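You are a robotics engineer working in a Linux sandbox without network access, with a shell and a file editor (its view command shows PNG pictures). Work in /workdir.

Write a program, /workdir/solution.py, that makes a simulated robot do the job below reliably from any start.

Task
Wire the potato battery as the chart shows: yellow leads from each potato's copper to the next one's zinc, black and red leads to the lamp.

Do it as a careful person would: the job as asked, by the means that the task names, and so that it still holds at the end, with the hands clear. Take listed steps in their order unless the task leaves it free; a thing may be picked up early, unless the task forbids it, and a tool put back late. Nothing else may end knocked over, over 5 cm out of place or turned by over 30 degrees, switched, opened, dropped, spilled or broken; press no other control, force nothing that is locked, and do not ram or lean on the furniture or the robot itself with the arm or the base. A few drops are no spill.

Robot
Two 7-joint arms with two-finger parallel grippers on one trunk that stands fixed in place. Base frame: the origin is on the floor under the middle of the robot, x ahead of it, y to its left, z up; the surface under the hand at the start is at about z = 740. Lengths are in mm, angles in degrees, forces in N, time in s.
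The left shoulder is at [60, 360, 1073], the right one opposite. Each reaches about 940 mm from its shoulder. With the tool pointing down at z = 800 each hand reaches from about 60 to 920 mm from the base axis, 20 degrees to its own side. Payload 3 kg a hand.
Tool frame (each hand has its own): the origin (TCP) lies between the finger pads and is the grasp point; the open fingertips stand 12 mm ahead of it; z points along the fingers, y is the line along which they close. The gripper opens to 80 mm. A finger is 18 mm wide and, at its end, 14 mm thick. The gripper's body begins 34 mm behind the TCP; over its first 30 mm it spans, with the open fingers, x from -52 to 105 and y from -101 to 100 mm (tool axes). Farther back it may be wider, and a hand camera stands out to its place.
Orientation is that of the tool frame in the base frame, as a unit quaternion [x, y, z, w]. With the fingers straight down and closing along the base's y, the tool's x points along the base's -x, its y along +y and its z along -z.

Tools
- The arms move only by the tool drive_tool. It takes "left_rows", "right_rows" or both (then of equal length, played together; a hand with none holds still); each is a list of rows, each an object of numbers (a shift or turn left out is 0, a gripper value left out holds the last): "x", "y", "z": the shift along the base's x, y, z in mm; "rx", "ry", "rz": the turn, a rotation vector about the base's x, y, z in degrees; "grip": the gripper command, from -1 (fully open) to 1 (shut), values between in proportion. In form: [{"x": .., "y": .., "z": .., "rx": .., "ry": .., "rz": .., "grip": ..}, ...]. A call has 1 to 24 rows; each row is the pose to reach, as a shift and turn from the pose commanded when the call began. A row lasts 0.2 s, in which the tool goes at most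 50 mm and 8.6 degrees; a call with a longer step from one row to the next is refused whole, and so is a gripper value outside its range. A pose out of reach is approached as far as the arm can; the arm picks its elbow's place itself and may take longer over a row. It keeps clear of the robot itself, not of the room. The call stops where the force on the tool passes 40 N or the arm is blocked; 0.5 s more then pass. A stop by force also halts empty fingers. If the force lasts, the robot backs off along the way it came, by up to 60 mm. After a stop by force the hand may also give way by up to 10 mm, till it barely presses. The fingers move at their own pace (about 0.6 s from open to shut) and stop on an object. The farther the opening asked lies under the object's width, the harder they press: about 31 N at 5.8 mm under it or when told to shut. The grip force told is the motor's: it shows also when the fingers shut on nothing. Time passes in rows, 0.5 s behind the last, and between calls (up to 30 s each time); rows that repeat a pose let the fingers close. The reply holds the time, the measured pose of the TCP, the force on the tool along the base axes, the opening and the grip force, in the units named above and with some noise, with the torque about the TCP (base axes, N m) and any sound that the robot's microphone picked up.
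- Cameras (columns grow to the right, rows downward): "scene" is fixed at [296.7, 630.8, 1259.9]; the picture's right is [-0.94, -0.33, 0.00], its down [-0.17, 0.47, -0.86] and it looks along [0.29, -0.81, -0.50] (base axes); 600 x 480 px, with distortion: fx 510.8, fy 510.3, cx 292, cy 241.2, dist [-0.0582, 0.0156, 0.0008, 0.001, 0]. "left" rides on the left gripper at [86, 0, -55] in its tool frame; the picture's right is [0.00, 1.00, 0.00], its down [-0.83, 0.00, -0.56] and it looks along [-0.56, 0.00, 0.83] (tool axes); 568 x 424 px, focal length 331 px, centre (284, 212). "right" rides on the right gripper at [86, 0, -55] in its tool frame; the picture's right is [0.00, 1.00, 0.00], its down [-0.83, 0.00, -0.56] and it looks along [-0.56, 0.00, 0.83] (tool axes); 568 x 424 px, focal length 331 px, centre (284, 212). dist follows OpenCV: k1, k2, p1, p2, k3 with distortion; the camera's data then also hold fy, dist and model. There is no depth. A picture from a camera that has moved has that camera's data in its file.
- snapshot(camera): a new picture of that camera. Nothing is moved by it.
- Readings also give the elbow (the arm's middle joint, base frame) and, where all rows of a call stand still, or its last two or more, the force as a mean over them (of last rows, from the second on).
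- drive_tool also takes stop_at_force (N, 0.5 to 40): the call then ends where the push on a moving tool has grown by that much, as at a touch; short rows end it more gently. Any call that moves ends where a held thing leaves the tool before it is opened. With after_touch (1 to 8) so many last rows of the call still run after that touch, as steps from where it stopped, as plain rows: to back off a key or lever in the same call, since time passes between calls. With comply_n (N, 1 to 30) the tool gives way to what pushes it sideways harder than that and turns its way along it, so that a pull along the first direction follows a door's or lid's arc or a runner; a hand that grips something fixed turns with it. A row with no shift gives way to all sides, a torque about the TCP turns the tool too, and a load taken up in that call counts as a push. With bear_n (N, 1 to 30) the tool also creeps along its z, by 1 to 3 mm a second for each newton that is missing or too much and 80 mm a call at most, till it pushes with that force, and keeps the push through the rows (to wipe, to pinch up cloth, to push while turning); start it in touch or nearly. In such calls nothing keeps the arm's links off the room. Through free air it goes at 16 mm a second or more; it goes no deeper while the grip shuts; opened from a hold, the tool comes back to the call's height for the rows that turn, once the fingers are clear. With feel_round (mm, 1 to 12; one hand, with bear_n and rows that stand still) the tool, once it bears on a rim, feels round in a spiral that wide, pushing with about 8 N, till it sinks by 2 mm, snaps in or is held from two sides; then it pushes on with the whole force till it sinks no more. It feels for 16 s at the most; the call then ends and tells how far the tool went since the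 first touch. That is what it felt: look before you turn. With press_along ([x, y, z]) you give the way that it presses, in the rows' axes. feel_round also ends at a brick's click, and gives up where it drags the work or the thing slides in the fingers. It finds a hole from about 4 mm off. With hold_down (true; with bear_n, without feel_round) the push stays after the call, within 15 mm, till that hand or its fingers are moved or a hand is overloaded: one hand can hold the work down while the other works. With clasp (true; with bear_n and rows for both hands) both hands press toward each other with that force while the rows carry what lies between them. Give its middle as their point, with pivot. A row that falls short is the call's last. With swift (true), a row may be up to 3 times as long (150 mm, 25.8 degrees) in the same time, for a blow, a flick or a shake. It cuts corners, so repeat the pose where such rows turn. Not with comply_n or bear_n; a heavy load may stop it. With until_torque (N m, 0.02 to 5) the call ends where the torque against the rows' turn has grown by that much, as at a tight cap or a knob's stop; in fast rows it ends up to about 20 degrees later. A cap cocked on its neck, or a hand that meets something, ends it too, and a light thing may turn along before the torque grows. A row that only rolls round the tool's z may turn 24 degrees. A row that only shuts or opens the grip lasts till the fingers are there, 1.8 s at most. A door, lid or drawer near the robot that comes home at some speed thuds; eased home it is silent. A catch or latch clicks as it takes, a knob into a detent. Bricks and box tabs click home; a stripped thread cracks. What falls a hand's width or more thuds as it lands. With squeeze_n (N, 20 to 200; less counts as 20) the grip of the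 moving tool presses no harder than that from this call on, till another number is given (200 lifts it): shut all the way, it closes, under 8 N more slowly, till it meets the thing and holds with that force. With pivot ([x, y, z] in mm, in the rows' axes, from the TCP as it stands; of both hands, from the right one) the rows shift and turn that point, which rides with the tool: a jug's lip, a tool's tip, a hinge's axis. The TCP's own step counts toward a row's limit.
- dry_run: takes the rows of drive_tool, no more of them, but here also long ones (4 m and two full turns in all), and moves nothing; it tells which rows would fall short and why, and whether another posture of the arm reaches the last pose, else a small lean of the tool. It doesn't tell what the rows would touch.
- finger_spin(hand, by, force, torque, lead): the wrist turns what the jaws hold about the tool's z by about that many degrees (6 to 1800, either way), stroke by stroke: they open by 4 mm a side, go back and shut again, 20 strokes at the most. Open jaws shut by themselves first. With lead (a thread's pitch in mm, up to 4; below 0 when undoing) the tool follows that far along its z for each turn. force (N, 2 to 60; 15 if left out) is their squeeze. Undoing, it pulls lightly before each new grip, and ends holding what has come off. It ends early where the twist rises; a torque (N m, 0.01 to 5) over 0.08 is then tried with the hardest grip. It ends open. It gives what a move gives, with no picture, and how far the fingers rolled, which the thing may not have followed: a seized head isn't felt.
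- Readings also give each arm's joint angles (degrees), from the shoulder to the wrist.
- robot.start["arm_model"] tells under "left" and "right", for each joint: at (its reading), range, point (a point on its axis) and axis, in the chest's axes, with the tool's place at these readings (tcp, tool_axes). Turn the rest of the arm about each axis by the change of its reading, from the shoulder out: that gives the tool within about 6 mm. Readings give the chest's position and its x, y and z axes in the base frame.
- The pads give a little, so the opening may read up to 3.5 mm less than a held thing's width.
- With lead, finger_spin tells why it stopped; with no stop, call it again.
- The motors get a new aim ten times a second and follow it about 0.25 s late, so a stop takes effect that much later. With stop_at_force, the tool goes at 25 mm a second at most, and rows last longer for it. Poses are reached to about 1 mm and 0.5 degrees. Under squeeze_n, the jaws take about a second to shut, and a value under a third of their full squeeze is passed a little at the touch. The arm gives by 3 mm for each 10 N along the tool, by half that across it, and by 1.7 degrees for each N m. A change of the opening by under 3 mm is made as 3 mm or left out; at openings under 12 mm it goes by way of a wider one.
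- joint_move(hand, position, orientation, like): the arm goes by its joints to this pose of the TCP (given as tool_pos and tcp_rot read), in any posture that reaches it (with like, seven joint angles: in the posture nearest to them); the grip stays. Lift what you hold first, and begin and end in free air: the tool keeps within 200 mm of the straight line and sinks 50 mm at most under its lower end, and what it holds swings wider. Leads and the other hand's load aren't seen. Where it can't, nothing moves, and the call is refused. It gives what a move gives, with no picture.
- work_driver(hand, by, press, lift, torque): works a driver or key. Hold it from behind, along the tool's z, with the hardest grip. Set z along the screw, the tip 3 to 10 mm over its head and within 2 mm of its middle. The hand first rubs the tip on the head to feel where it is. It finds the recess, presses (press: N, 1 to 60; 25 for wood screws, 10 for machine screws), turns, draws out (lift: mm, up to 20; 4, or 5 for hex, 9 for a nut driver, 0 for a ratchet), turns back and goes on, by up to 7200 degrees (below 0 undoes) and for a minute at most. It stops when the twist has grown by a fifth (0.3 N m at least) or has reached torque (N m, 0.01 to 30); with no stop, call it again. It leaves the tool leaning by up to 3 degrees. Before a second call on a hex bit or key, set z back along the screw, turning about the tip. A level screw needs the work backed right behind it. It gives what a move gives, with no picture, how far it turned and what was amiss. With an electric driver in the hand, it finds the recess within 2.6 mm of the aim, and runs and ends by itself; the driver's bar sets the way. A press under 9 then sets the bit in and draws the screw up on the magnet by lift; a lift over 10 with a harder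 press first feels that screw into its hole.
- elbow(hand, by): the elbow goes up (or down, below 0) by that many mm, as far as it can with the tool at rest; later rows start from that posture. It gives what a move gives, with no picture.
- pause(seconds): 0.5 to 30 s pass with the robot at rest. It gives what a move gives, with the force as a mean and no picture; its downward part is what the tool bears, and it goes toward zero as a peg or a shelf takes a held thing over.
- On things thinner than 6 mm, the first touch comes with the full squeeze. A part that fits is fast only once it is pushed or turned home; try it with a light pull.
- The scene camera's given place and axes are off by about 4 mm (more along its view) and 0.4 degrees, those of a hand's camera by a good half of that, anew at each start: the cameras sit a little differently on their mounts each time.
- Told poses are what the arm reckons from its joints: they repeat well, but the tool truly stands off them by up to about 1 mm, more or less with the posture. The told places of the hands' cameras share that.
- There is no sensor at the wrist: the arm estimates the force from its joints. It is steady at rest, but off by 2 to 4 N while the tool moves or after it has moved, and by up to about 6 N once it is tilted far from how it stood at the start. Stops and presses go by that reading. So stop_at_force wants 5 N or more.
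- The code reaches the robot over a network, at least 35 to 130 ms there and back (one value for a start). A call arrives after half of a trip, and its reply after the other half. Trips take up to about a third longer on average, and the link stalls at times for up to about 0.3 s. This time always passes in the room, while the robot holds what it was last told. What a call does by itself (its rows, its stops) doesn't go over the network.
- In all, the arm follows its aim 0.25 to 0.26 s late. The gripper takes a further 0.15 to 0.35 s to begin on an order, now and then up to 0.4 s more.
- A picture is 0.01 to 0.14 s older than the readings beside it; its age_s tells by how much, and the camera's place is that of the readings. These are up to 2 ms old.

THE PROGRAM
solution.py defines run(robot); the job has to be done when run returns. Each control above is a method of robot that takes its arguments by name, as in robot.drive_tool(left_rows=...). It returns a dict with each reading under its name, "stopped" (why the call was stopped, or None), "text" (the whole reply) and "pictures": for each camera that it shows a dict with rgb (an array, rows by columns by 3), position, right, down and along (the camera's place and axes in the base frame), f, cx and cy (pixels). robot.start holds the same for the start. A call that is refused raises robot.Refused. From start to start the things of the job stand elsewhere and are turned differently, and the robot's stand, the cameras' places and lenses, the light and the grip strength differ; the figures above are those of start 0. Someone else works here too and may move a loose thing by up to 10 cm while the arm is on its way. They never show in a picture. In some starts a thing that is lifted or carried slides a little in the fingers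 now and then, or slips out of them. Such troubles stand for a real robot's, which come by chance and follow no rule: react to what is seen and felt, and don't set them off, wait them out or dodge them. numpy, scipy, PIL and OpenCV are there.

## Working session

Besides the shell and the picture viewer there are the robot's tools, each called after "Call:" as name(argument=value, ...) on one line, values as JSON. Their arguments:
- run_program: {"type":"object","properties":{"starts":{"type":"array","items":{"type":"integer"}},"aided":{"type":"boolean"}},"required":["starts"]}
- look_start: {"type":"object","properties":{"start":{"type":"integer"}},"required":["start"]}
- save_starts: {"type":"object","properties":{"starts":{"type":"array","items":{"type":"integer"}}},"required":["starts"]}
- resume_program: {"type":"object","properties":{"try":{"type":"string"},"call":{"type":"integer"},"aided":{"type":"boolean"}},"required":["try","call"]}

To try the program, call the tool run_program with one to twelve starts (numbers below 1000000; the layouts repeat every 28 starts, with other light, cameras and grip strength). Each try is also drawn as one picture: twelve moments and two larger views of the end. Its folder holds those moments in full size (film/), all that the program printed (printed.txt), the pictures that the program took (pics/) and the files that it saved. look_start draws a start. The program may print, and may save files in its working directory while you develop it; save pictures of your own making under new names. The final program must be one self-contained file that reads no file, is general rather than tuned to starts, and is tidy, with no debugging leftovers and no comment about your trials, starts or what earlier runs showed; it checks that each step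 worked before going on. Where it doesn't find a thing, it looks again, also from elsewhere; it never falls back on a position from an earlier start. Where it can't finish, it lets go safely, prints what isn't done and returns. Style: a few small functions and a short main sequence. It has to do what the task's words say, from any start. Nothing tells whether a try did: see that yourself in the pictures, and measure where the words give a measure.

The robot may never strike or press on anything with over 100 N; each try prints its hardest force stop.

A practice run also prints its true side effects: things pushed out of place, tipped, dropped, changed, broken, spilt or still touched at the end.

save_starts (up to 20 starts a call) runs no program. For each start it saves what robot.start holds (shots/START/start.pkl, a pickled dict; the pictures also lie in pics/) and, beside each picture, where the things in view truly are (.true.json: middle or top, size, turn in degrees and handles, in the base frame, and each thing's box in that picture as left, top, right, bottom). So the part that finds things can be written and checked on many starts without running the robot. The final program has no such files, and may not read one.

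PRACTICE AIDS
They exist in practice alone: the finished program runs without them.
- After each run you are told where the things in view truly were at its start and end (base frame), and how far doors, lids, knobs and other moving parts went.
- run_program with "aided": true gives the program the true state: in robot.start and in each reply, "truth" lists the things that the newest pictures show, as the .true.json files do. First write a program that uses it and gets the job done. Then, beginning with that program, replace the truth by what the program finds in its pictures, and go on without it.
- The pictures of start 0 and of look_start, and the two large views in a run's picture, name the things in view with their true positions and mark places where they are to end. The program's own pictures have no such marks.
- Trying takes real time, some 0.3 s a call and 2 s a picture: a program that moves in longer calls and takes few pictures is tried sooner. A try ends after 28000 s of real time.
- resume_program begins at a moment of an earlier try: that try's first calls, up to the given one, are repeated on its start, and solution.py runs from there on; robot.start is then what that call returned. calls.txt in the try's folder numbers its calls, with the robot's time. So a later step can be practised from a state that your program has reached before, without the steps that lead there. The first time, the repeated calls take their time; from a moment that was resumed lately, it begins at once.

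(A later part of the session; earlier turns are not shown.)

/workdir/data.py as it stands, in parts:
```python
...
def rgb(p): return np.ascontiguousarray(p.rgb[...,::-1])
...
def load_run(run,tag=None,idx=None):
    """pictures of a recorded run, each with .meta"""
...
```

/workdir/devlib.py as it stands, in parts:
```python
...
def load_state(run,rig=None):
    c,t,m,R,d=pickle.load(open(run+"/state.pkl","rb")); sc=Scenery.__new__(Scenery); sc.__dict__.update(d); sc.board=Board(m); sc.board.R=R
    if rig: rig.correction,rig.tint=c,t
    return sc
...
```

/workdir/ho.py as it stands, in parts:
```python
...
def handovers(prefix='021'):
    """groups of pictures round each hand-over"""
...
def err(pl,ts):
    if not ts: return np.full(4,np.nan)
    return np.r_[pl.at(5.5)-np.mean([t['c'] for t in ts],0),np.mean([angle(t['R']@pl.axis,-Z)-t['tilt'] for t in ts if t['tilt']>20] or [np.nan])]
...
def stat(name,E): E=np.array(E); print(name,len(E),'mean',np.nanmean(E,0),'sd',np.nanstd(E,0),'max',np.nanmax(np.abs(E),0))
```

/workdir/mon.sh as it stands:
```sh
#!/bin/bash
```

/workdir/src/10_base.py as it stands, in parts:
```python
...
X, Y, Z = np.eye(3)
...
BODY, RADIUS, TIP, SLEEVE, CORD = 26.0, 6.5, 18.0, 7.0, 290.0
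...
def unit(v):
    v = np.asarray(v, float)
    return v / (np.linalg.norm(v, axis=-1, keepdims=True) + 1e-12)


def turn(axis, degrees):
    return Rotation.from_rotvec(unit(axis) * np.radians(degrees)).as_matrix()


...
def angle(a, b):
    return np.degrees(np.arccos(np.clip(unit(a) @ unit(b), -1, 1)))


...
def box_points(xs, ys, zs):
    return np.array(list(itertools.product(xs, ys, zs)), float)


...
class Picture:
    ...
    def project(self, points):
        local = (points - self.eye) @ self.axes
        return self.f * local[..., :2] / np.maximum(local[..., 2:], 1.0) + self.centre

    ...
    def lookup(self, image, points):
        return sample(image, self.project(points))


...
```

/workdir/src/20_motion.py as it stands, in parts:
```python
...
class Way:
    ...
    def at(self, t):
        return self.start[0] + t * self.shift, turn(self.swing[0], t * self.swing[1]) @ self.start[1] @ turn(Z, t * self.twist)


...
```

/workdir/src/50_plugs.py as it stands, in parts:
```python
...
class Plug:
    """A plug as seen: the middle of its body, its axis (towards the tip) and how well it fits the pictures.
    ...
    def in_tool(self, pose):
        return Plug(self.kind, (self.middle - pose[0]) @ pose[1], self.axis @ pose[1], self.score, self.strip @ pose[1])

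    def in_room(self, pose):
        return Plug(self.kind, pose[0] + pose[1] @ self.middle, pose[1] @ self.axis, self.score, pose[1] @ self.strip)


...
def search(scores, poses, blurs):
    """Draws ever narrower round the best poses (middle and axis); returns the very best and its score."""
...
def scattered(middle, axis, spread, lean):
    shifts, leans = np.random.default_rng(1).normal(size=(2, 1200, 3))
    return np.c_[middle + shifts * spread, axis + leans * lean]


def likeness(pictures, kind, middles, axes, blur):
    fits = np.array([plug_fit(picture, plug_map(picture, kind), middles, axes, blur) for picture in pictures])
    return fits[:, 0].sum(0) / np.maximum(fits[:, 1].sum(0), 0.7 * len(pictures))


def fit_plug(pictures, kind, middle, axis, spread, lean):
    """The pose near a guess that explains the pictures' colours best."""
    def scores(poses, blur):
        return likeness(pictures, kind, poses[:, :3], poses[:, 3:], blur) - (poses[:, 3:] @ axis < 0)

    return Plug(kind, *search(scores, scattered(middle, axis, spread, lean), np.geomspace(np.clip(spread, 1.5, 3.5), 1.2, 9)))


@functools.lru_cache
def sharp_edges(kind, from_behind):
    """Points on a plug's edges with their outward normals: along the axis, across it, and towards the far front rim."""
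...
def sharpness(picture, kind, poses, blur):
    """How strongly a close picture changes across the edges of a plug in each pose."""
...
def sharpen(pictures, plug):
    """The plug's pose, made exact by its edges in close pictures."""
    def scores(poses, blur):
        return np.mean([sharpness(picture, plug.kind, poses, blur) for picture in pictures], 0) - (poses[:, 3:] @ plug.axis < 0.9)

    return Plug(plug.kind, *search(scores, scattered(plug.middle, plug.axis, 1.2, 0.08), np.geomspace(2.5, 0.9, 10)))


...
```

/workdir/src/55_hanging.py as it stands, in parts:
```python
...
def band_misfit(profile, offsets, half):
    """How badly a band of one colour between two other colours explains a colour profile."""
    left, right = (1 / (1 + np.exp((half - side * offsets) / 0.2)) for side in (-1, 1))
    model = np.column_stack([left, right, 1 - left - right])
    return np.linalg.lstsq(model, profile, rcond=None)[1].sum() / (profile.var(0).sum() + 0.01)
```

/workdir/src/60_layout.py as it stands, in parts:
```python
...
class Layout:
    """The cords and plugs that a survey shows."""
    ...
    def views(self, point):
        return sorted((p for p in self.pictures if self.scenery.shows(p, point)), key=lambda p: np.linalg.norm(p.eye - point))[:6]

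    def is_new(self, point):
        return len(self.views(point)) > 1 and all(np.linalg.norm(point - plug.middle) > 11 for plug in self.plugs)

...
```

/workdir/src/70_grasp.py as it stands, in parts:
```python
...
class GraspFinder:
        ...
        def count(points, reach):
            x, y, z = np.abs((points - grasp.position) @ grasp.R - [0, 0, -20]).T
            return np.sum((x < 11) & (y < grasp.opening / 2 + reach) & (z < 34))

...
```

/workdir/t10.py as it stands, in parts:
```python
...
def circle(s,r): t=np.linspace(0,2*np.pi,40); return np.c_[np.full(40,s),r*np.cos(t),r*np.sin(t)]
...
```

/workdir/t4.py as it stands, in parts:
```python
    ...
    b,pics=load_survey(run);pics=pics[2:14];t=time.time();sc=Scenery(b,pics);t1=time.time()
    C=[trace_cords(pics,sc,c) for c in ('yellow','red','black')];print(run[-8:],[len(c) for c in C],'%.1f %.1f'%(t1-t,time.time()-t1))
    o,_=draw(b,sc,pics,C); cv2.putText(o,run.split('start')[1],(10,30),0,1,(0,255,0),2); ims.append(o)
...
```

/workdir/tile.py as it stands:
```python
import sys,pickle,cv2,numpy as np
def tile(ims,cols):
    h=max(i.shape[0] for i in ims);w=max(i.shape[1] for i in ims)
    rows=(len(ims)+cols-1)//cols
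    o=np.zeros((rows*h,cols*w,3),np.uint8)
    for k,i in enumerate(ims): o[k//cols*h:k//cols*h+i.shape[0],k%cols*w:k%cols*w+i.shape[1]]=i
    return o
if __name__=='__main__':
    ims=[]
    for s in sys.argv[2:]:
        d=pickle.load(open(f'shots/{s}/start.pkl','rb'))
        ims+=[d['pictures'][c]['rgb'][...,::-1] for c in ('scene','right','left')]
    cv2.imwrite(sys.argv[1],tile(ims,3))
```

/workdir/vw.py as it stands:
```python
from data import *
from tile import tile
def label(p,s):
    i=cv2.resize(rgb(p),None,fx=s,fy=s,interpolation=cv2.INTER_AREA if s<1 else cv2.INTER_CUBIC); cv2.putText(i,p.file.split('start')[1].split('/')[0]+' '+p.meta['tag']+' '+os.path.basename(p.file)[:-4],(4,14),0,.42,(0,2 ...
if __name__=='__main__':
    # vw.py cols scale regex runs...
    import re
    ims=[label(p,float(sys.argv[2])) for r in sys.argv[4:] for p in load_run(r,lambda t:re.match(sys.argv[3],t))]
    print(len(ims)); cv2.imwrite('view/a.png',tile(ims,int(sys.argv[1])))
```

```bash
cd /workdir && tail -5 /tmp/mon.txt; pgrep -af mon.sh; cat t10.py | head -30; cat runs/021_start2/notes.txt; ls runs/021_start2; sed -n 1,12p runs/021_start2/calls.txt; wc -l runs/021_start2/calls.txt; du -sh runs; df -h /workdir | tail -1
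```

```text
03:16:52 Mem:            3984         300        3756          13         103        3683 0.00 0.07 2.48 1/128 10210 1 
03:17:22 Mem:            3984         302        3754          13         103        3682 0.00 0.07 2.40 1/127 10219 1 
03:17:52 Mem:            3984         302        3755          13         101        3681 0.00 0.06 2.32 1/127 10228 1 
03:18:22 Mem:            3984         303        3755          13         100        3681 0.00 0.05 2.25 1/127 10237 1 
03:18:52 Mem:            3984         303        3756          13          97        3680 0.00 0.05 2.17 1/127 10246 1 
from vw import *
def edge_table(BF=13,BB=12.6,SL=21.5,TP=31):
    """rows: point (along, across, rim) and outward normal; rim>0 is the side that shows beyond the tip's end"""
    rows=[]
    for s in np.linspace(-10,11,6):
        for a in (-1,1): rows.append((s,a*6.5,0,0,a,0))
    for t in np.radians([20,40,60,80,100,120,140,160]):
        c,s=np.cos(t),np.sin(t)
        rows.append((BF,6.5*c,6.5*s,.72*s,c,.72*s))
        rows.append((-BB,6.4*c,-6.4*s,-.72*s,c,-.72*s))
    return np.array(rows)
def pts(p,mid,ax,local):
    view=mid-p.eye; across=unit(np.cross(ax,view)); rim=np.cross(across,ax)*-np.sign(ax@view)
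    return p.project(mid+np.asarray(local,float)@np.array([ax,across,rim]))
def circle(s,r): t=np.linspace(0,2*np.pi,40); return np.c_[np.full(40,s),r*np.cos(t),r*np.sin(t)]
def overlay(p,pl,box=(244,225,324,424),k=4):
    i=rgb(p)[box[1]:box[3],box[0]:box[2]]; i=np.clip(i.astype('f4')*1.3,0,255).astype('u1'); i=cv2.resize(i,None,fx=k,fy=k,interpolation=cv2.INTER_CUBIC)
    for L in (circle(13,6.5),circle(-13,6.5),circle(-20,2.6),[(31,-2,0),(31,2,0)],[(13,6.5,0),(-13,6.5,0)],[(13,-6.5,0),(-13,-6.5,0)]):
        cv2.polylines(i,[(((pts(p,pl.middle,pl.axis,L)-box[:2]+.5)*k-.5)*16).astype('i4')],False,(0,255,0),1,shift=4)
    return i
if __name__=='__main__':
  ims=[]
  for r,n in (('0','235'),('20','220'),('7','221'),('0','474'),('0','195'),('7','157')):
    p=[p for p in load_run('runs/018_start'+r,lambda t:t.startswith('lead')) if os.path.basename(p.file).startswith(n)][0]; p.clear[:]=1
    pos,R=p.meta['poses'][p.hand]; T=min([t for t in p.meta['truth'] if 'plug' in t['name']],key=lambda t:np.linalg.norm(t['centre']-pos)); kind=T['name'].split()[0]
    ax=R[:,2] if p.hand=='right' else R[:,0]
    pl=fit_plug([p],kind,T['centre']-5.5*ax,ax,1.5,.1); print(r,n,round(pl.score,2),(pl.at(5.5)-pos)@R,(T['centre']-pos)@R,round(angle(pl.axis,-Z),1),T['tilt'])
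    ims.append(overlay(p,pl))
  cv2.imwrite('view/a.png',tile(ims,6))
 109 #53 GRASP yellow left ['left', 'right'] None [117 105 -26] 3.3
 160 #59 hang copper 0.89 [-15 -7 -177] 39 zinc 0.8 [18 8 -148] 16
 165 #62 near copper 0.89 0.74 [0.48 -0.35 -0.8] [-0.18 0.86 -0.48] err[-0.4 -1.1 0.6] tilt 36/38
 187 #67 prior err[-0 0.5 -1.1] tilt 49/50
 200 #72 hold left 12.2 0.66 [-1.29 0.76 9.8] [-0.02 1] err[-0.4 1.1 0.3] tilt 48/50
 214 #75 hang zinc 0.84 [0 -14 -296] 27
 218 #78 near zinc 0.78 0.71 [-0.45 -0.15 -0.88] [0 0 0] err[0.2 -2 0.1] tilt 28/29
 236 #80 hold left 12.2 0.67 [-0.25 0.85 11.2] [0.12 0.99] err[-0.7 0.1 1.2] tilt 7/5 yaw 90/78
 237 #81 hold left 12.2 0.67 [-0.45 0.29 10.8] [0.09 1] err[-0.1 0.3 0.8] tilt 1/3 yaw 90/77
 238 #82 sight [0.9 -0.04 -0.11]
 244 #82 probe 6 2.5 [-3 -0.3 3.7]
 244 #84 hold left 12.2 0.66 [-0.12 0.79 11.1] [0.09 1] err[0 0.1 0.9] tilt 0/1 yaw 89/77
 244 #84 felt [2.7 0.02 -3.1] [2.6 -0.09 -0.23]
 249 #84 probe 6 3.2 [-3.5 2.8 8.2]
 250 #84 probe 8 3.2 [-4.7 3.6 12.6]
 251 #84 probe 10 3.4 [-6.1 2.5 16.9]
 252 #84 probe 12 3.4 [-4.9 2.3 18.6]
 252 #86 hold left 12.2 0.66 [-0.36 0.74 10.7] [0.09 1] err[-0.3 0 1.2] tilt 0/2 yaw 90/78
 252 #86 felt [2.9 0.02 -3.3] [2.1 0.24 -0.2]
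 256 #86 probe 6 4.6 [-3 0.1 5.2]
 257 #86 probe 8 4.6 [-2.2 1.9 8.7]
 258 #86 probe 10 4.9 [-4.2 1.4 13.1]
 260 #86 probe 12 6.5 [-4.5 0.9 14.7]
 260 #86 probe 14 7.2 [-4.8 1.4 15.5]
 268 #86 push True 811 [-1.1 0.7 21.1]
 271 #87 SEATED 1Cu
 284 #91 prior err[0.9 -0 -1.7] tilt 50/51
 298 #96 hold left 12.2 0.6 [-1.6 0.41 8.8] [0.01 1] err[0.2 1.6 0.5] tilt 50/51
 307 #97 hold left 12.2 0.62 [-1.7 0.73 8.9] [0.02 1] err[0.3 -0.4 0.1] tilt 0/0
 308 #98 sight [0.8 0.13 -0.01]
 312 #98 probe 6 5.8 [-1.1 0.5 2.6]
 313 #98 probe 8 6.9 [-1.9 0.3 4.1]
 314 #98 probe 10 9.4 [-1.2 1.6 3.7]
 319 #98 push True 810.4 [-1.8 0.2 7.9]
 323 #99 SEATED 2Zn
 394 #120 stands 1Cu 0.85 -1
 394 #120 stands 2Zn 0.75 0
 394 #120 GRASP yellow left ['left', 'right'] None [-161 -107 -20] 43
 452 #126 hang zinc 0.9 [18 -2 -224] 13
 458 #129 near zinc 0.84 0.68 [-0.05 0.04 -1] [0 0 0] err[-0.4 -0.9 0.4] tilt 3/3
 486 #134 prior err[0.9 0.3 -1.5] tilt 50/51
 503 #139 hold left 11.8 0.63 [-0.33 0.25 8] [0.01 1] err[0.1 0.6 -0.5] tilt 50/51
 518 #142 hang copper 1.15 [10 -10 -301] 18
 524 #145 near copper 1.01 0.71 [0.22 0.15 -0.96] [-0.93 -0.27 -0.25] err[-0.1 -1.2 -0.2] tilt 15/15
 524 #145 spin 70
 538 #148 near copper 0.94 0.69 [-0.06 0.26 -0.96] [-0.07 0.96 0.27] err[-0.5 -1.5 0.2] tilt 15/15
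 560 #150 hold left 11.5 0.49 [0.22 0.71 8.6] [0.03 1] err[1 -0.6 0.4] tilt 0/1
 562 #151 sight [1.22 -0.02 -0.01]
 569 #151 probe 6 5.4 [-1.2 -0.1 2]
 570 #151 probe 8 5.9 [-1.7 0.7 4.6]
 571 #151 probe 10 8.1 [-2.7 1.4 5.1]
 581 #151 push True 809 [-1 -0.2 15.4]
 585 #152 SEATED 3Zn
 600 #156 prior err[-0.6 -0.8 -2.5] tilt 50/51
 618 #161 hold left 12.2 0.63 [-2 0.55 10.3] [0 1] err[0.1 1.5 0.3] tilt 50/51
 628 #162 hold left 12.2 0.71 [-1.6 0.41 11] [0.01 1] err[0.3 -0.3 0.3] tilt 0/1 yaw 90/91
 630 #163 sight None
 631 #164 sight [-2.3 0.31 0.01]
 638 #164 probe 6 1.19 [-2.2 3 12]
 638 #166 hold left 12.2 0.69 [-2.1 1.01 10] [0.02 1] err[0.2 0.1 0.2] tilt 1/1 yaw 90/91
 638 #166 felt [0.11 0 -0.12] [-0.55 0.72 0.01]
 644 #166 probe 6 -0.01 [-2.8 3.4 13.5]
 644 #168 hold left 12.2 0.69 [-2 0.72 10.4] [0.03 1] err[0.9 -0.2 0.6] tilt 0/0 yaw 90/91
 644 #168 felt [0.52 -0.01 -0.56] [0.57 -0.17 -0.01]
 652 #168 probe 6 0.18 [-3.2 4 12.9]
 652 #170 hold left 12.2 0.71 [-2.2 0.9 10.3] [0.04 1] err[0.7 0.1 0.7] tilt 0/1 yaw 106/107
 652 #170 felt [0.59 -0.01 -0.65] [-0.63 -0.41 0.02]
 660 #170 probe 6 0.77 [-1.8 4.5 10.3]
 660 #172 hold left 12.2 0.65 [-2.1 0.91 10.4] [0.04 1] err[-0.4 0.4 0.6] tilt 0/0 yaw 74/76
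 660 #172 felt [1.38 0.02 -1.5] [1.8 0.14 -0.07]
 668 #172 probe 6 2.6 [-1.2 4.8 8.2]
 669 #172 probe 8 5.7 [-1 3.8 6.5]
 670 #172 probe 10 7.2 [-1.1 4.4 7]
 680 #172 push False 813 [-2.4 2.9 24.1]
 701 #172 push True 825.9 [-2 3.6 26.2]
 705 #173 SEATED 2Cu
 726 #173 END 4 0
calls.txt
film
film.png
looks.pkl
notes.txt
pics
printed.txt
solution.py
state.pkl
1 1.4 s drive_tool
2 1.5 s snapshot
3 1.7 s snapshot
4 4.9 s drive_tool
5 5.0 s snapshot
6 5.1 s snapshot
7 7.3 s drive_tool
8 7.4 s snapshot
9 7.6 s snapshot
10 9.8 s drive_tool
11 9.9 s snapshot
12 10.0 s snapshot
542 runs/021_start2/calls.txt
1.8G	runs
/dev/vda        252G  3.4G   78G   5% /
```

```bash
cd /workdir && awk 'NR%6==1{print $1,$4,$9,$NF}' /tmp/mon.txt | head -30; ls -la --time-style=full-iso runs/021_start2/{solution.py,state.pkl,notes.txt,film.png} | awk '{print $7,$9}'; tail -5 runs/021_start2/printed.txt | cut -c1-300; sed -n '160,215p' runs/021_start2/calls.txt | awk '{printf "%s:%s ", $2, substr($4,1,2)}'
```

```text
02:23:28 330 0.01 1
02:26:29 2908 7.42 49
02:29:29 3034 2.76 49
02:32:30 3183 0.48 49
02:35:30 3897 2.47 49
02:49:21 3412 4.30 37
02:52:21 3435 0.45 37
02:55:22 2432 0.21 26
02:58:22 2085 0.22 21
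03:01:22 1037 0.17 9
03:04:22 1035 0.07 9
03:07:22 699 0.02 5
03:10:22 352 0.00 1
03:13:22 307 0.00 1
03:16:22 299 0.00 1
00:00:00.000000000 runs/021_start2/film.png
02:59:49.566680908 runs/021_start2/notes.txt
02:24:38.955587592 runs/021_start2/solution.py
03:33:56.129342815 runs/021_start2/state.pkl
END 4 0 726.2
212.5:sn 214.1:dr 214.2:sn 215.9:dr 216.1:sn 217.1:dr 217.2:sn 218.4:dr 218.5:sn 220.3:dr 221.7:dr 223.3:dr 224.7:dr 224.8:sn 226.7:dr 228.2:dr 230.3:dr 232.5:dr 234.5:dr 236.1:dr 236.2:sn 237.4:dr 237.5:sn 238.4:dr 238.5:sn 239.7:dr 240.6:dr 241.4:dr 242.2:dr 243.6:dr 243.7:sn 243.8:sn 244.7:dr 245.6:dr 246.4:dr 247.2:dr 248.0:dr 249.4:dr 250.4:dr 251.4:dr 252.4:dr 252.6:sn 252.7:sn 253.6:dr 255.0:dr 256.4:dr 257.4:dr 258.5:dr 259.5:dr 260.5:dr 261.5:dr 262.5:dr 263.5:dr 264.5:dr 265.5:dr 266.5:dr 
```

```bash
cd /workdir && cat > t23.py <<'EOF'
from ho import *
def fit2(picture,pose,plug):
    position, R = pose
    grey = np.exp(-((picture.warm / 0.16) ** 2 + (picture.yellow / 0.16) ** 2) ** 2 / 2)
    colour = grey if plug.kind in ("zinc", "black") else np.clip(picture.warm / 0.2 - 0.75, 0, 1)
    inside = np.r_[box_points((-12, -4, 4), (-4.5, 4.5), [0]), box_points([-12], (-3.5, 3.5), (-4, 4)), box_points((-15, -18), (-2, 2), [0])]
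    def scores(poses, blur,stiff=0):
        middles, axes = position + poses[:, :3] @ R.T, poses[:, 3:] @ R.T
        basis = np.stack([axes, np.broadcast_to(R[:, 1], axes.shape), np.cross(axes, R[:, 1])], 1)
        filled = picture.lookup(colour, middles[:, None] + inside @ basis).mean(1)
        skew = 0.004 * poses[:, 1] ** 2 + 12 * poses[:, 4] ** 2 + (poses[:, 3:] @ plug.axis < 0.6)
        slid, swivelled = np.linalg.norm((poses[:, :3] - plug.middle)[:, ::2], axis=1), np.linalg.norm(poses[:, 3:] - plug.axis, axis=1)
        moved = stiff*(0.01*(slid/1.0)**2+0.01*(swivelled/0.03)**2)
        return sharpness(picture, plug.kind, np.c_[middles, axes], blur) + 0.4 * (filled - 1) - skew - moved
    near=search(lambda p,b:scores(p,b,1),scattered(plug.middle,plug.axis,[.8,.6,.8],[.02,.005,.02]),np.geomspace(1.8,.9,8))
    fits = []
    for swivel, spread in ((0, 1.0), (0, 4.0), (-16, 3.0), (16, 3.0)):
        M = turn(Y, swivel)
        poses = scattered(M @ plug.middle, M @ plug.axis, [spread, 0.6, spread], [0.03 * spread, 0.005, 0.03 * spread])
        fits.append(search(scores, poses, np.geomspace(2.2, 0.9, 10)))
    return Plug(plug.kind,*near),Plug(plug.kind, *max(fits, key=lambda fit: fit[2]))
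D=[]
for h in handovers():
    hand=h['hand']; gp=h['giver'].pose; rp=h['after'][0].meta['poses'][hand]
    g=Plug(h['kind'],np.array([-13.5,0,0]),X).in_room(gp); b=sharpen(h['before'],fit_plug(h['before'],g.kind,g.middle,g.axis,3.,.15)).in_tool(rp)
    b=Plug(b.kind,b.middle*[1,0,1],unit(b.axis*[1,0,1]))
    g=b.in_room(rp); a=sharpen(h['after'],fit_plug(h['after'],g.kind,g.middle,g.axis,3.,.15)).in_tool(rp)
    m=Plug(b.kind,(a.middle+b.middle)/2*[1,0,1],unit((a.axis+b.axis)*[1,0,1]))
    row=dict(name=h['name'],kind=h['kind'],b=err(b,h['ts']),a=err(a,h['ts']),m=err(m,h['ts']),ab=np.r_[a.middle-b.middle,angle(a.axis,b.axis)],own=[])
    for p in h['own']:
        n,f=fit2(p,p.pose,m)
        wrong=[]
        for sh,sw in (((3,0,0),0),((0,0,3),0),((0,0,-4),0),((0,0,0),8),((0,0,0),-8)):
            w=Plug(m.kind,turn(Y,sw)@m.middle+sh,turn(Y,sw)@m.axis); n2,f2=fit2(p,p.pose,w); wrong.append(f2.score-n2.score)
        row['own'].append((f.score-n.score,n.score,f.score,angle(f.axis,m.axis),np.linalg.norm((f.middle-m.middle)[::2]),n.middle[1],err(n,h['ts']),wrong))
    D.append(row); print(row['name'],row['kind'][:3],row['ab'].round(1),*['| %.3f %.2f %d %.1f'%(o[0],o[1],o[3],o[4]) for o in row['own']])
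for k in 'bam': stat(k,[r[k] for r in D])
stat('near',[o[6] for r in D for o in r['own']])
W=np.array([o[7] for r in D for o in r['own']]); print(np.percentile(W,[10,30,50,90],axis=0)); print(np.percentile([o[0] for r in D for o in r['own']],[50,90,97,100]))
pickle.dump(D,open('t23.pkl','wb'))
EOF
time python t23.py
```

```text
1#64 red [-0.4  0.5  0.2  1. ] | 0.016 0.67 4 4.0 | 0.006 0.71 0 1.1 | 0.006 0.71 0 1.4
1#138 cop [-1.9  0.2  0.3  0.8] | 0.015 0.68 0 1.7 | 0.013 0.71 0 1.9 | 0.022 0.68 1 2.2
1#209 red [-0.4  0.1 -0.8  2.1] | 0.016 0.64 8 3.9 | 0.010 0.71 2 0.7 | 0.018 0.70 3 0.3
10#67 cop [-0.9  1.  -1.1  0.4] | 0.015 0.62 1 1.2 | 0.171 0.51 0 5.5 | 0.164 0.51 0 5.3
10#90 red [ 0.7  0.5 -0.9  4.4] | 0.040 0.65 2 3.3 | 0.023 0.70 2 2.2
10#160 bla [ 0.7  0.9 -1.8  1.2] | 0.027 0.65 1 2.4 | 0.040 0.60 2 2.3
10#179 zin [ 1.3 -0.3 -1.5  4. ] | 0.040 0.52 4 4.5 | 0.029 0.53 3 2.6
11#70 zin [-0.1  0.8 -0.4  1.7] | 0.005 0.56 0 0.7 | 0.005 0.60 1 0.2
11#92 cop [-0.6 -0.2  0.5  1.2] | 0.002 0.66 0 0.6 | 0.009 0.68 1 1.3
11#135 zin [-1.7  0.2  1.6  2.5] | 0.009 0.59 2 3.8 | 0.007 0.57 0 1.0
11#163 cop [ 0.1  0.1 -0.9  2.9] | 0.001 0.71 0 0.4 | 0.018 0.64 2 1.3
12#64 zin [ 0.6 -0.4 -0.6  1. ] | 0.004 0.56 0 1.2 | 0.008 0.53 1 0.8
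12#86 cop [0.6 0.3 0.2 0.9] | 0.003 0.65 0 0.5 | 0.001 0.69 0 0.4
2#64 cop [ 0.4 -0.2  0.6  1.6] | 0.023 0.66 1 1.6 | 0.118 0.59 6 2.5 | 0.106 0.58 5 2.3
2#88 zin [-0.7 -0.9  0.5  8.6] | 0.055 0.57 4 1.2 | 0.036 0.59 3 0.5
2#131 zin [ 1.4 -0.8 -2.7  2.9] | 0.012 0.63 1 0.4 | 0.024 0.48 3 2.1
2#153 cop [ 0.1 -0.5 -0.9  1.7] | 0.001 0.66 0 0.4 | 0.001 0.72 0 0.4 | 0.002 0.70 0 0.4
3#74 red [ 0.7 -0.5  0.8  2.6] | 0.035 0.65 13 3.2 | 0.021 0.68 1 1.3 | 0.021 0.67 2 1.0
3#94 cop [ 0.4 -0.6  1.3  1.7] | 0.006 0.63 0 0.6 | 0.026 0.66 0 2.8 | 0.019 0.67 0 1.7
3#140 zin [ 0.2 -0.5  0.2  1.5] | 0.055 0.58 12 1.8 | 0.011 0.63 2 0.1 | 0.007 0.60 1 0.3
3#161 bla [-0.6 -1.3  0.1  1. ] | 0.003 0.64 0 0.4 | 0.006 0.69 1 0.3 | 0.006 0.71 1 0.1
4#67 cop [-1.1 -0.   0.3  2. ] | -0.004 0.68 2 2.8 | 0.010 0.60 0 1.2
4#86 zin [-1.4 -0.2  0.9  0.5] | 0.026 0.54 2 1.8 | 0.006 0.61 0 0.6
5#93 zin [-4.8  0.3  3.5 27.5] | 0.114 0.49 12 3.2
5#138 zin [ 1.4 -0.  -0.4  1.7] | 0.031 0.60 2 1.3 | 0.005 0.57 0 1.0 | 0.008 0.60 0 0.9
5#167 cop [ 0.8  0.9 -0.5  1.4] | 0.007 0.67 5 3.2 | 0.021 0.66 2 3.5 | 0.023 0.67 2 2.5
5#228 zin [-0.8  0.5  0.4  1.2] | 0.004 0.60 0 0.5
6#64 cop [-0.6  0.1 -0.6  0.2] | 0.012 0.60 9 3.0 | 0.009 0.63 0 1.2 | 0.007 0.61 1 0.7
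6#93 zin [-1.6  0.9  0.7  1.8] | 0.029 0.54 4 1.8 | 0.010 0.58 1 0.6
6#136 zin [-0.7  0.7 -0.6  0.9] | 0.080 0.51 11 1.0 | 0.048 0.46 3 1.0 | 0.015 0.51 0 1.7
6#160 cop [-0.8  0.4 -0.5  0.6] | 0.006 0.66 3 4.1 | 0.007 0.63 0 1.3 | 0.007 0.64 0 1.6
7#67 cop [ 0.7  0.  -0.3  1.9] | 0.002 0.67 0 0.6 | 0.003 0.72 0 0.7
7#86 red [0.9 0.2 0.1 1.5] | 0.005 0.69 0 0.5 | 0.012 0.73 0 1.6
7#129 zin [ 1.1 -0.2  0.6  1.8] | 0.017 0.53 1 1.6 | 0.006 0.57 0 0.7
7#148 bla [ 0.6  0.3 -0.7  1.9] | 0.017 0.69 1 1.3 | 0.007 0.70 1 1.2
8#64 red [-0.2  0.4  1.1  0.8] | 0.011 0.68 0 1.4 | 0.008 0.71 1 1.0
8#83 cop [ 1.4  0.6 -0.1  3.6] | 0.016 0.68 1 1.4 | 0.014 0.71 1 1.3
8#126 bla [0.6 0.8 0.6 1. ] | 0.014 0.68 0 1.6 | 0.008 0.65 0 0.8
8#145 zin [1.5 0.4 0.4 4.1] | 0.015 0.57 4 4.1 | 0.022 0.65 2 1.2
9#64 zin [ 0.2 -0.5  1.4  2.5] | 0.035 0.61 3 2.8 | 0.010 0.62 1 1.0 | 0.011 0.63 1 0.8
9#87 cop [-0.7 -0.2  0.5  1.5] | 0.002 0.71 0 0.1 | 0.005 0.70 1 1.1
b 41 mean [ 0.1   0.   -0.35  0.49] sd [0.67 0.3  0.87 0.46] max [2.26 0.8  2.05 1.7 ]
a 41 mean [ 0.08  0.06 -0.39  0.02] sd [0.84 0.49 0.77 5.52] max [ 2.49  0.97  2.21 28.5 ]
m 41 mean [ 0.09  0.   -0.37  0.25] sd [0.6  0.3  0.64 2.83] max [ 1.41  0.8   1.74 14.84]
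near 96 mean [ 0.09 -0.03 -0.32  0.46] sd [0.53 0.4  0.61 1.87] max [ 1.8   0.84  2.08 13.8 ]
[[0.04 0.05 0.09 0.06 0.1 ]
 [0.06 0.07 0.12 0.09 0.13]
 [0.07 0.08 0.13 0.12 0.15]
 [0.11 0.13 0.19 0.18 0.19]]
[0.01 0.04 0.11 0.17]
real	0m59.511s
user	0m59.340s
sys	0m0.195s
```

```bash
cd /workdir && cat > t24.py <<'EOF'
from ho import *
def deg(v): return round((np.degrees(np.arctan2(v[1],v[0]))+90)%180-90)
def strip2(views,plug,lo=7.,hi=13.5,sh=1.):
    first=unit(X-plug.axis*plug.axis[0]); rolls=np.arange(-90,90,2); options=np.array([turn(plug.axis,r)@first for r in rolls]); offsets=np.arange(-7,7.1,.2); M=[]
    for p,pose in views:
        q=plug.in_room(pose); across=unit(np.cross(q.axis,q.middle-p.eye))
        prof=p.lookup(p.log,q.at(13+np.arange(lo,hi))[:,None]+offsets[:,None]*across).mean(0); facing=np.abs(options@pose[1].T@across)
        halves=3.6*facing+.6*np.sqrt(1-facing**2); M.append([min(band_misfit(prof,offsets-s,h) for s in np.arange(-sh,sh+.1,.25)) for h in halves])
    return rolls,np.array(M)
for h in handovers():
    if h['kind']!='copper': continue
    hand=h['hand']; gp=h['giver'].pose; rp=h['after'][0].meta['poses'][hand]
    g=Plug(h['kind'],np.array([-13.5,0,0]),X).in_room(gp); b=sharpen(h['before'],fit_plug(h['before'],g.kind,g.middle,g.axis,3.,.15)).in_tool(rp)
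    b=Plug(b.kind,b.middle*[1,0,1],unit(b.axis*[1,0,1])); a=sharpen(h['after'],b.in_room(rp)).in_tool(rp)
    V=[(p,p.meta['poses'][hand]) for p in h['after']+h['own']]
    t=[t for t in h['ts'] if t['tilt']<12]; tru=deg(turn(Z,t[0]['yaw'])@X@t[0]['R']) if t else None
    out=[]
    for pl in (b,a):
        rolls,M=strip2(V,pl); N=M-M.min(1,keepdims=True); C=np.minimum(N,.08)
        out+=['|']+[int(rolls[m.argmin()]) for m in (M[:4].sum(0),M[:5].sum(0),M[:6].sum(0),M.sum(0),C[:5].sum(0),C[:6].sum(0))]
    print(h['name'],tru,*out)
EOF
time python t24.py
```

```text
1#138 -4 | -40 -2 0 0 44 0 | -40 -2 -2 -2 0 0
10#67 8 | 10 12 10 8 14 14 | 6 8 8 8 -46 -52
11#92 None | -4 -4 -2 -2 -4 2 | -4 -4 -2 -2 -4 2
11#163 33 | 32 32 32 32 32 32 | 32 34 34 34 -32 34
12#86 None | -4 -4 -4 -4 -4 -4 | 46 -4 -2 -2 2 2
2#64 -12 | -20 -16 -18 -16 -24 -24 | -16 -14 -16 -16 -16 -16
2#153 -6 | -12 -16 -16 -8 -38 -38 | -12 -12 -12 -4 -20 -30
3#94 -15 | -14 -14 -16 -16 -14 -14 | -12 -14 -14 -14 -16 -16
4#67 None | -2 -2 -2 -2 2 2 | -32 -2 -2 -2 -32 -32
5#167 4 | 0 0 0 0 0 0 | 0 0 0 0 0 0
6#64 None | 2 2 2 2 4 2 | 2 2 2 2 2 -6
6#160 -1 | 0 0 0 0 0 0 | 0 0 0 0 0 0
7#67 1 | 2 0 0 0 0 0 | 2 0 0 0 0 0
8#83 -24 | -28 -28 -28 -28 -32 -28 | -28 -28 -30 -30 -32 -32
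9#87 -5 | -2 -2 -2 -2 -4 0 | -2 -4 -2 -2 -6 2
real	0m11.680s
user	0m11.662s
sys	0m0.168s
```

```bash
cd /workdir && python - <<'EOF'
import re
def sub(f,a,b,n=1):
    s=open(f).read(); assert s.count(a)>=1,(f,a); open(f,'w').write(s.replace(a,b) if n==0 else s.replace(a,b,n))
f='src/50_plugs.py'
sub(f,'''@functools.lru_cache
def sharp_edges''','''def fit_at_end(pictures, kind, end, along):
    """The plug that goes on from a cord's end, which may be kinked there."""
    def scores(poses, blur):
        beyond = ((poses[:, :3] - end) * poses[:, 3:]).sum(1)
        return likeness(pictures, kind, poses[:, :3], poses[:, 3:], blur) - (beyond < 0)

    poses = scattered(end, along, 4.0, 0.55)
    poses[:, :3] += (BODY / 2 + SLEEVE + 1) * unit(poses[:, 3:])
    return Plug(kind, *search(scores, poses, np.geomspace(3.5, 1.2, 9)))


@functools.lru_cache
def sharp_edges''')
sub(f,'''        slid, swivelled = np.linalg.norm((poses[:, :3] - plug.middle)[:, ::2], axis=1), np.linalg.norm(poses[:, 3:] - plug.axis, axis=1)
        moved = 0.03 * np.tanh(slid / 3) + 0.025 * np.tanh(swivelled / 0.1)
        return sharpness(picture, plug.kind, np.c_[middles, axes], blur) + 0.4 * (filled - 1) - skew - moved

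    fits = []
    for swivel, spread in ((0, 1.0), (0, 4.0), (-16, 3.0), (16, 3.0)):
        M = turn(Y, swivel)
        poses = scattered(M @ plug.middle, M @ plug.axis, [spread, 0.6, spread], [0.03 * spread, 0.005, 0.03 * spread])
        fits.append(search(scores, poses, np.geomspace(2.2, 0.9, 10)))
    return Plug(plug.kind, *max(fits, key=lambda fit: fit[2]), plug.strip)
''','''        return sharpness(picture, plug.kind, np.c_[middles, axes], blur) + 0.4 * (filled - 1) - skew

    def unmoved(poses, blur):
        change = (poses - np.r_[plug.middle, plug.axis]) * [1, 0, 1, 33, 0, 33]
        return scores(poses, blur) + 0.055 - 0.01 * (change ** 2).sum(1)

    fits = []
    for judge, swivel, spread in ((unmoved, 0, 0.8), (scores, 0, 1.5), (scores, 0, 4.0), (scores, -16, 3.0), (scores, 16, 3.0)):
        M = turn(Y, swivel)
        poses = scattered(M @ plug.middle, M @ plug.axis, [spread, 0.6, spread], [0.03 * spread, 0.005, 0.03 * spread])
        fits.append(search(judge, poses, np.geomspace(2.2, 0.9, 10)))
    return Plug(plug.kind, *max(fits, key=lambda fit: fit[2]), plug.strip)
''')
EOF
cat > t25.py <<'EOF'
from vw import *
import time
# zinc plugs at cord ends, on surveys
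def cord_ends(points):
    ends=[]
    for point,group in zip(points,cKDTree(points).query_ball_point(points,12.0)):
        outward=point-points[group].mean(0)
        if np.linalg.norm(outward)>3 and ((points[group]-point)@unit(outward)).max()<0.8 and all(np.linalg.norm(point-e)>6 for e,_ in ends): ends.append((point,unit(outward)))
    return ends
rows=[];ims=[]
for r in sorted(glob.glob('runs/021_start*'))+sorted(glob.glob('runs/020_start*')):
    sc=load_state(r); P=load_run(r,'survey0')[:21]
    if len(P)<21: continue
    T={}
    for p in P:
        for t in p.meta['truth'] or []:
            if 'plug' in t['name']: T[tuple(np.round(t['centre'],-1))]=t
    t0=time.time(); L=Layout(P,sc); t1=time.time(); found=[]; n=0
    for colour in ('yellow','black'):
        for end,along in cord_ends(L.cords[colour]):
            if L.is_new(end+21*along) and all(np.linalg.norm(q.at(-20)-end)>14 for q in L.plugs):
                n+=1; q=fit_at_end(L.views(end+21*along),'zinc',end,along); q.colour=colour
                d=min([(np.linalg.norm(t['centre']-q.at(5.5)),t['name']) for t in T.values()])
                if q.score>.5: found.append((round(q.score,2),round(d[0]),d[1][:3]))
                if q.score>.6: rows.append((q.score,d[0],d[1])); 
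                if q.score>.6: p=L.views(q.middle)[0] if L.views(q.middle) else P[0]; u,v=p.project(q.middle).astype(int); u=np.clip(u,35,533); v=np.clip(v,35,389); i=cv2.resize(rgb(p)[v-35:v+35,u-35:u+35],None,fx=1.5,fy=1.5); a,b=((p.project(q.at(np.array([-20.,31])))-[u-35,v-35])*1.5).astype(int); cv2.circle(i,tuple(a),2,(255,0,0),-1); cv2.circle(i,tuple(b),2,(0,255,0),-1); cv2.putText(i,'%.2f %d'%(q.score,d[0]),(1,10),0,.38,(0,0,255),1); ims.append((q.score,i))
    print(r[5:],'%.1f %.1f'%(t1-t0,time.time()-t1),n,'true zinc',sum('zinc' in t['name'] for t in T.values()),sorted(found,reverse=True)[:9])
ims.sort(key=lambda x:-x[0]); cv2.imwrite('view/a.png',tile([i for _,i in ims[:112]],14))
EOF
time python t25.py
```

```text
021_start1 8.5 13.4 109 true zinc 4 [(np.float32(0.89), 301, 'cop'), (np.float32(0.89), 296, 'cop'), (np.float32(0.89), 296, 'cop'), (np.float32(0.89), 296, 'cop'), (np.float32(0.89), 295, 'cop'), (np.float32(0.88), 296, 'cop'), (np.float32(0.87), 302, 'cop'), (np.float32(0.87), 301, 'cop'), (np.float32(0.86), 296, 'cop')]
021_start10 9.1 11.9 91 true zinc 4 [(np.float32(1.06), 135, 'zin'), (np.float32(0.94), 10, 'zin'), (np.float32(0.94), 10, 'zin'), (np.float32(0.91), 14, 'zin'), (np.float32(0.91), 3, 'zin'), (np.float32(0.91), 3, 'zin'), (np.float32(0.89), 4, 'zin'), (np.float32(0.87), 11, 'zin'), (np.float32(0.81), 136, 'zin')]
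021_start11 9.0 8.9 71 true zinc 4 [(np.float32(0.84), 26, 'bla'), (np.float32(0.84), 10, 'zin'), (np.float32(0.83), 2, 'zin'), (np.float32(0.81), 30, 'zin'), (np.float32(0.81), 25, 'bla'), (np.float32(0.8), 29, 'zin'), (np.float32(0.78), 55, 'zin'), (np.float32(0.78), 32, 'bla'), (np.float32(0.78), 25, 'zin')]
021_start12 8.9 11.3 89 true zinc 4 [(np.float32(0.99), 105, 'zin'), (np.float32(0.98), 105, 'zin'), (np.float32(0.94), 110, 'zin'), (np.float32(0.89), 2, 'zin'), (np.float32(0.88), 4, 'zin'), (np.float32(0.88), 3, 'zin'), (np.float32(0.87), 3, 'zin'), (np.float32(0.86), 7, 'zin'), (np.float32(0.86), 6, 'zin')]
021_start2 9.2 8.5 62 true zinc 4 [(np.float32(0.88), 2, 'zin'), (np.float32(0.87), 3, 'zin'), (np.float32(0.87), 3, 'zin'), (np.float32(0.85), 11, 'zin'), (np.float32(0.84), 12, 'zin'), (np.float32(0.84), 10, 'zin'), (np.float32(0.83), 2, 'zin'), (np.float32(0.83), 2, 'zin'), (np.float32(0.83), 1, 'zin')]
021_start3 8.4 9.4 75 true zinc 4 [(np.float32(0.9), 2, 'zin'), (np.float32(0.9), 2, 'zin'), (np.float32(0.9), 2, 'zin'), (np.float32(0.9), 1, 'zin'), (np.float32(0.89), 11, 'zin'), (np.float32(0.85), 2, 'zin'), (np.float32(0.79), 5, 'zin'), (np.float32(0.78), 57, 'cop'), (np.float32(0.77), 17, 'bla')]
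021_start4 8.7 12.8 96 true zinc 4 [(np.float32(0.91), 217, 'zin'), (np.float32(0.91), 216, 'zin'), (np.float32(0.82), 25, 'cop'), (np.float32(0.81), 26, 'bla'), (np.float32(0.81), 25, 'bla'), (np.float32(0.81), 24, 'bla'), (np.float32(0.8), 24, 'bla'), (np.float32(0.79), 33, 'red'), (np.float32(0.79), 30, 'cop')]
021_start5 8.8 12.1 99 true zinc 4 [(np.float32(0.93), 72, 'zin'), (np.float32(0.93), 72, 'zin'), (np.float32(0.93), 62, 'zin'), (np.float32(0.93), 61, 'zin'), (np.float32(0.93), 61, 'zin'), (np.float32(0.92), 72, 'zin'), (np.float32(0.92), 61, 'zin'), (np.float32(0.91), 62, 'zin'), (np.float32(0.86), 62, 'zin')]
021_start6 8.1 13.9 110 true zinc 4 [(np.float32(0.88), 28, 'cop'), (np.float32(0.87), 28, 'cop'), (np.float32(0.86), 29, 'cop'), (np.float32(0.85), 137, 'zin'), (np.float32(0.85), 29, 'cop'), (np.float32(0.85), 29, 'cop'), (np.float32(0.85), 29, 'cop'), (np.float32(0.85), 29, 'cop'), (np.float32(0.85), 29, 'cop')]
021_start7 8.6 9.0 74 true zinc 4 [(np.float32(1.04), 2, 'zin'), (np.float32(0.95), 16, 'zin'), (np.float32(0.93), 12, 'zin'), (np.float32(0.93), 11, 'zin'), (np.float32(0.91), 12, 'zin'), (np.float32(0.91), 1, 'zin'), (np.float32(0.9), 12, 'zin'), (np.float32(0.89), 11, 'zin'), (np.float32(0.87), 3, 'zin')]
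021_start8 8.5 11.6 94 true zinc 5 [(np.float32(0.87), 36, 'zin'), (np.float32(0.86), 35, 'zin'), (np.float32(0.84), 29, 'zin'), (np.float32(0.84), 29, 'zin'), (np.float32(0.84), 24, 'zin'), (np.float32(0.84), 16, 'zin'), (np.float32(0.84), 15, 'zin'), (np.float32(0.83), 16, 'zin'), (np.float32(0.81), 21, 'zin')]
021_start9 9.0 12.6 93 true zinc 6 [(np.float32(0.8), 12, 'zin'), (np.float32(0.8), 11, 'zin'), (np.float32(0.8), 2, 'zin'), (np.float32(0.8), 2, 'zin'), (np.float32(0.79), 40, 'cop'), (np.float32(0.78), 36, 'zin'), (np.float32(0.78), 10, 'zin'), (np.float32(0.77), 41, 'cop'), (np.float32(0.77), 24, 'zin')]
020_start0 9.7 10.5 82 true zinc 4 [(np.float32(0.9), 319, 'cop'), (np.float32(0.88), 6, 'zin'), (np.float32(0.88), 6, 'zin'), (np.float32(0.88), 5, 'zin'), (np.float32(0.88), 5, 'zin'), (np.float32(0.87), 16, 'zin'), (np.float32(0.84), 29, 'cop'), (np.float32(0.83), 319, 'cop'), (np.float32(0.83), 1, 'zin')]
020_start20 8.8 11.6 92 true zinc 4 [(np.float32(0.99), 11, 'zin'), (np.float32(0.99), 2, 'zin'), (np.float32(0.98), 2, 'zin'), (np.float32(0.96), 11, 'zin'), (np.float32(0.96), 11, 'zin'), (np.float32(0.92), 11, 'zin'), (np.float32(0.91), 5, 'zin'), (np.float32(0.87), 154, 'zin'), (np.float32(0.86), 206, 'zin')]
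real	4m43.753s
user	5m24.021s
sys	0m1.122s
```

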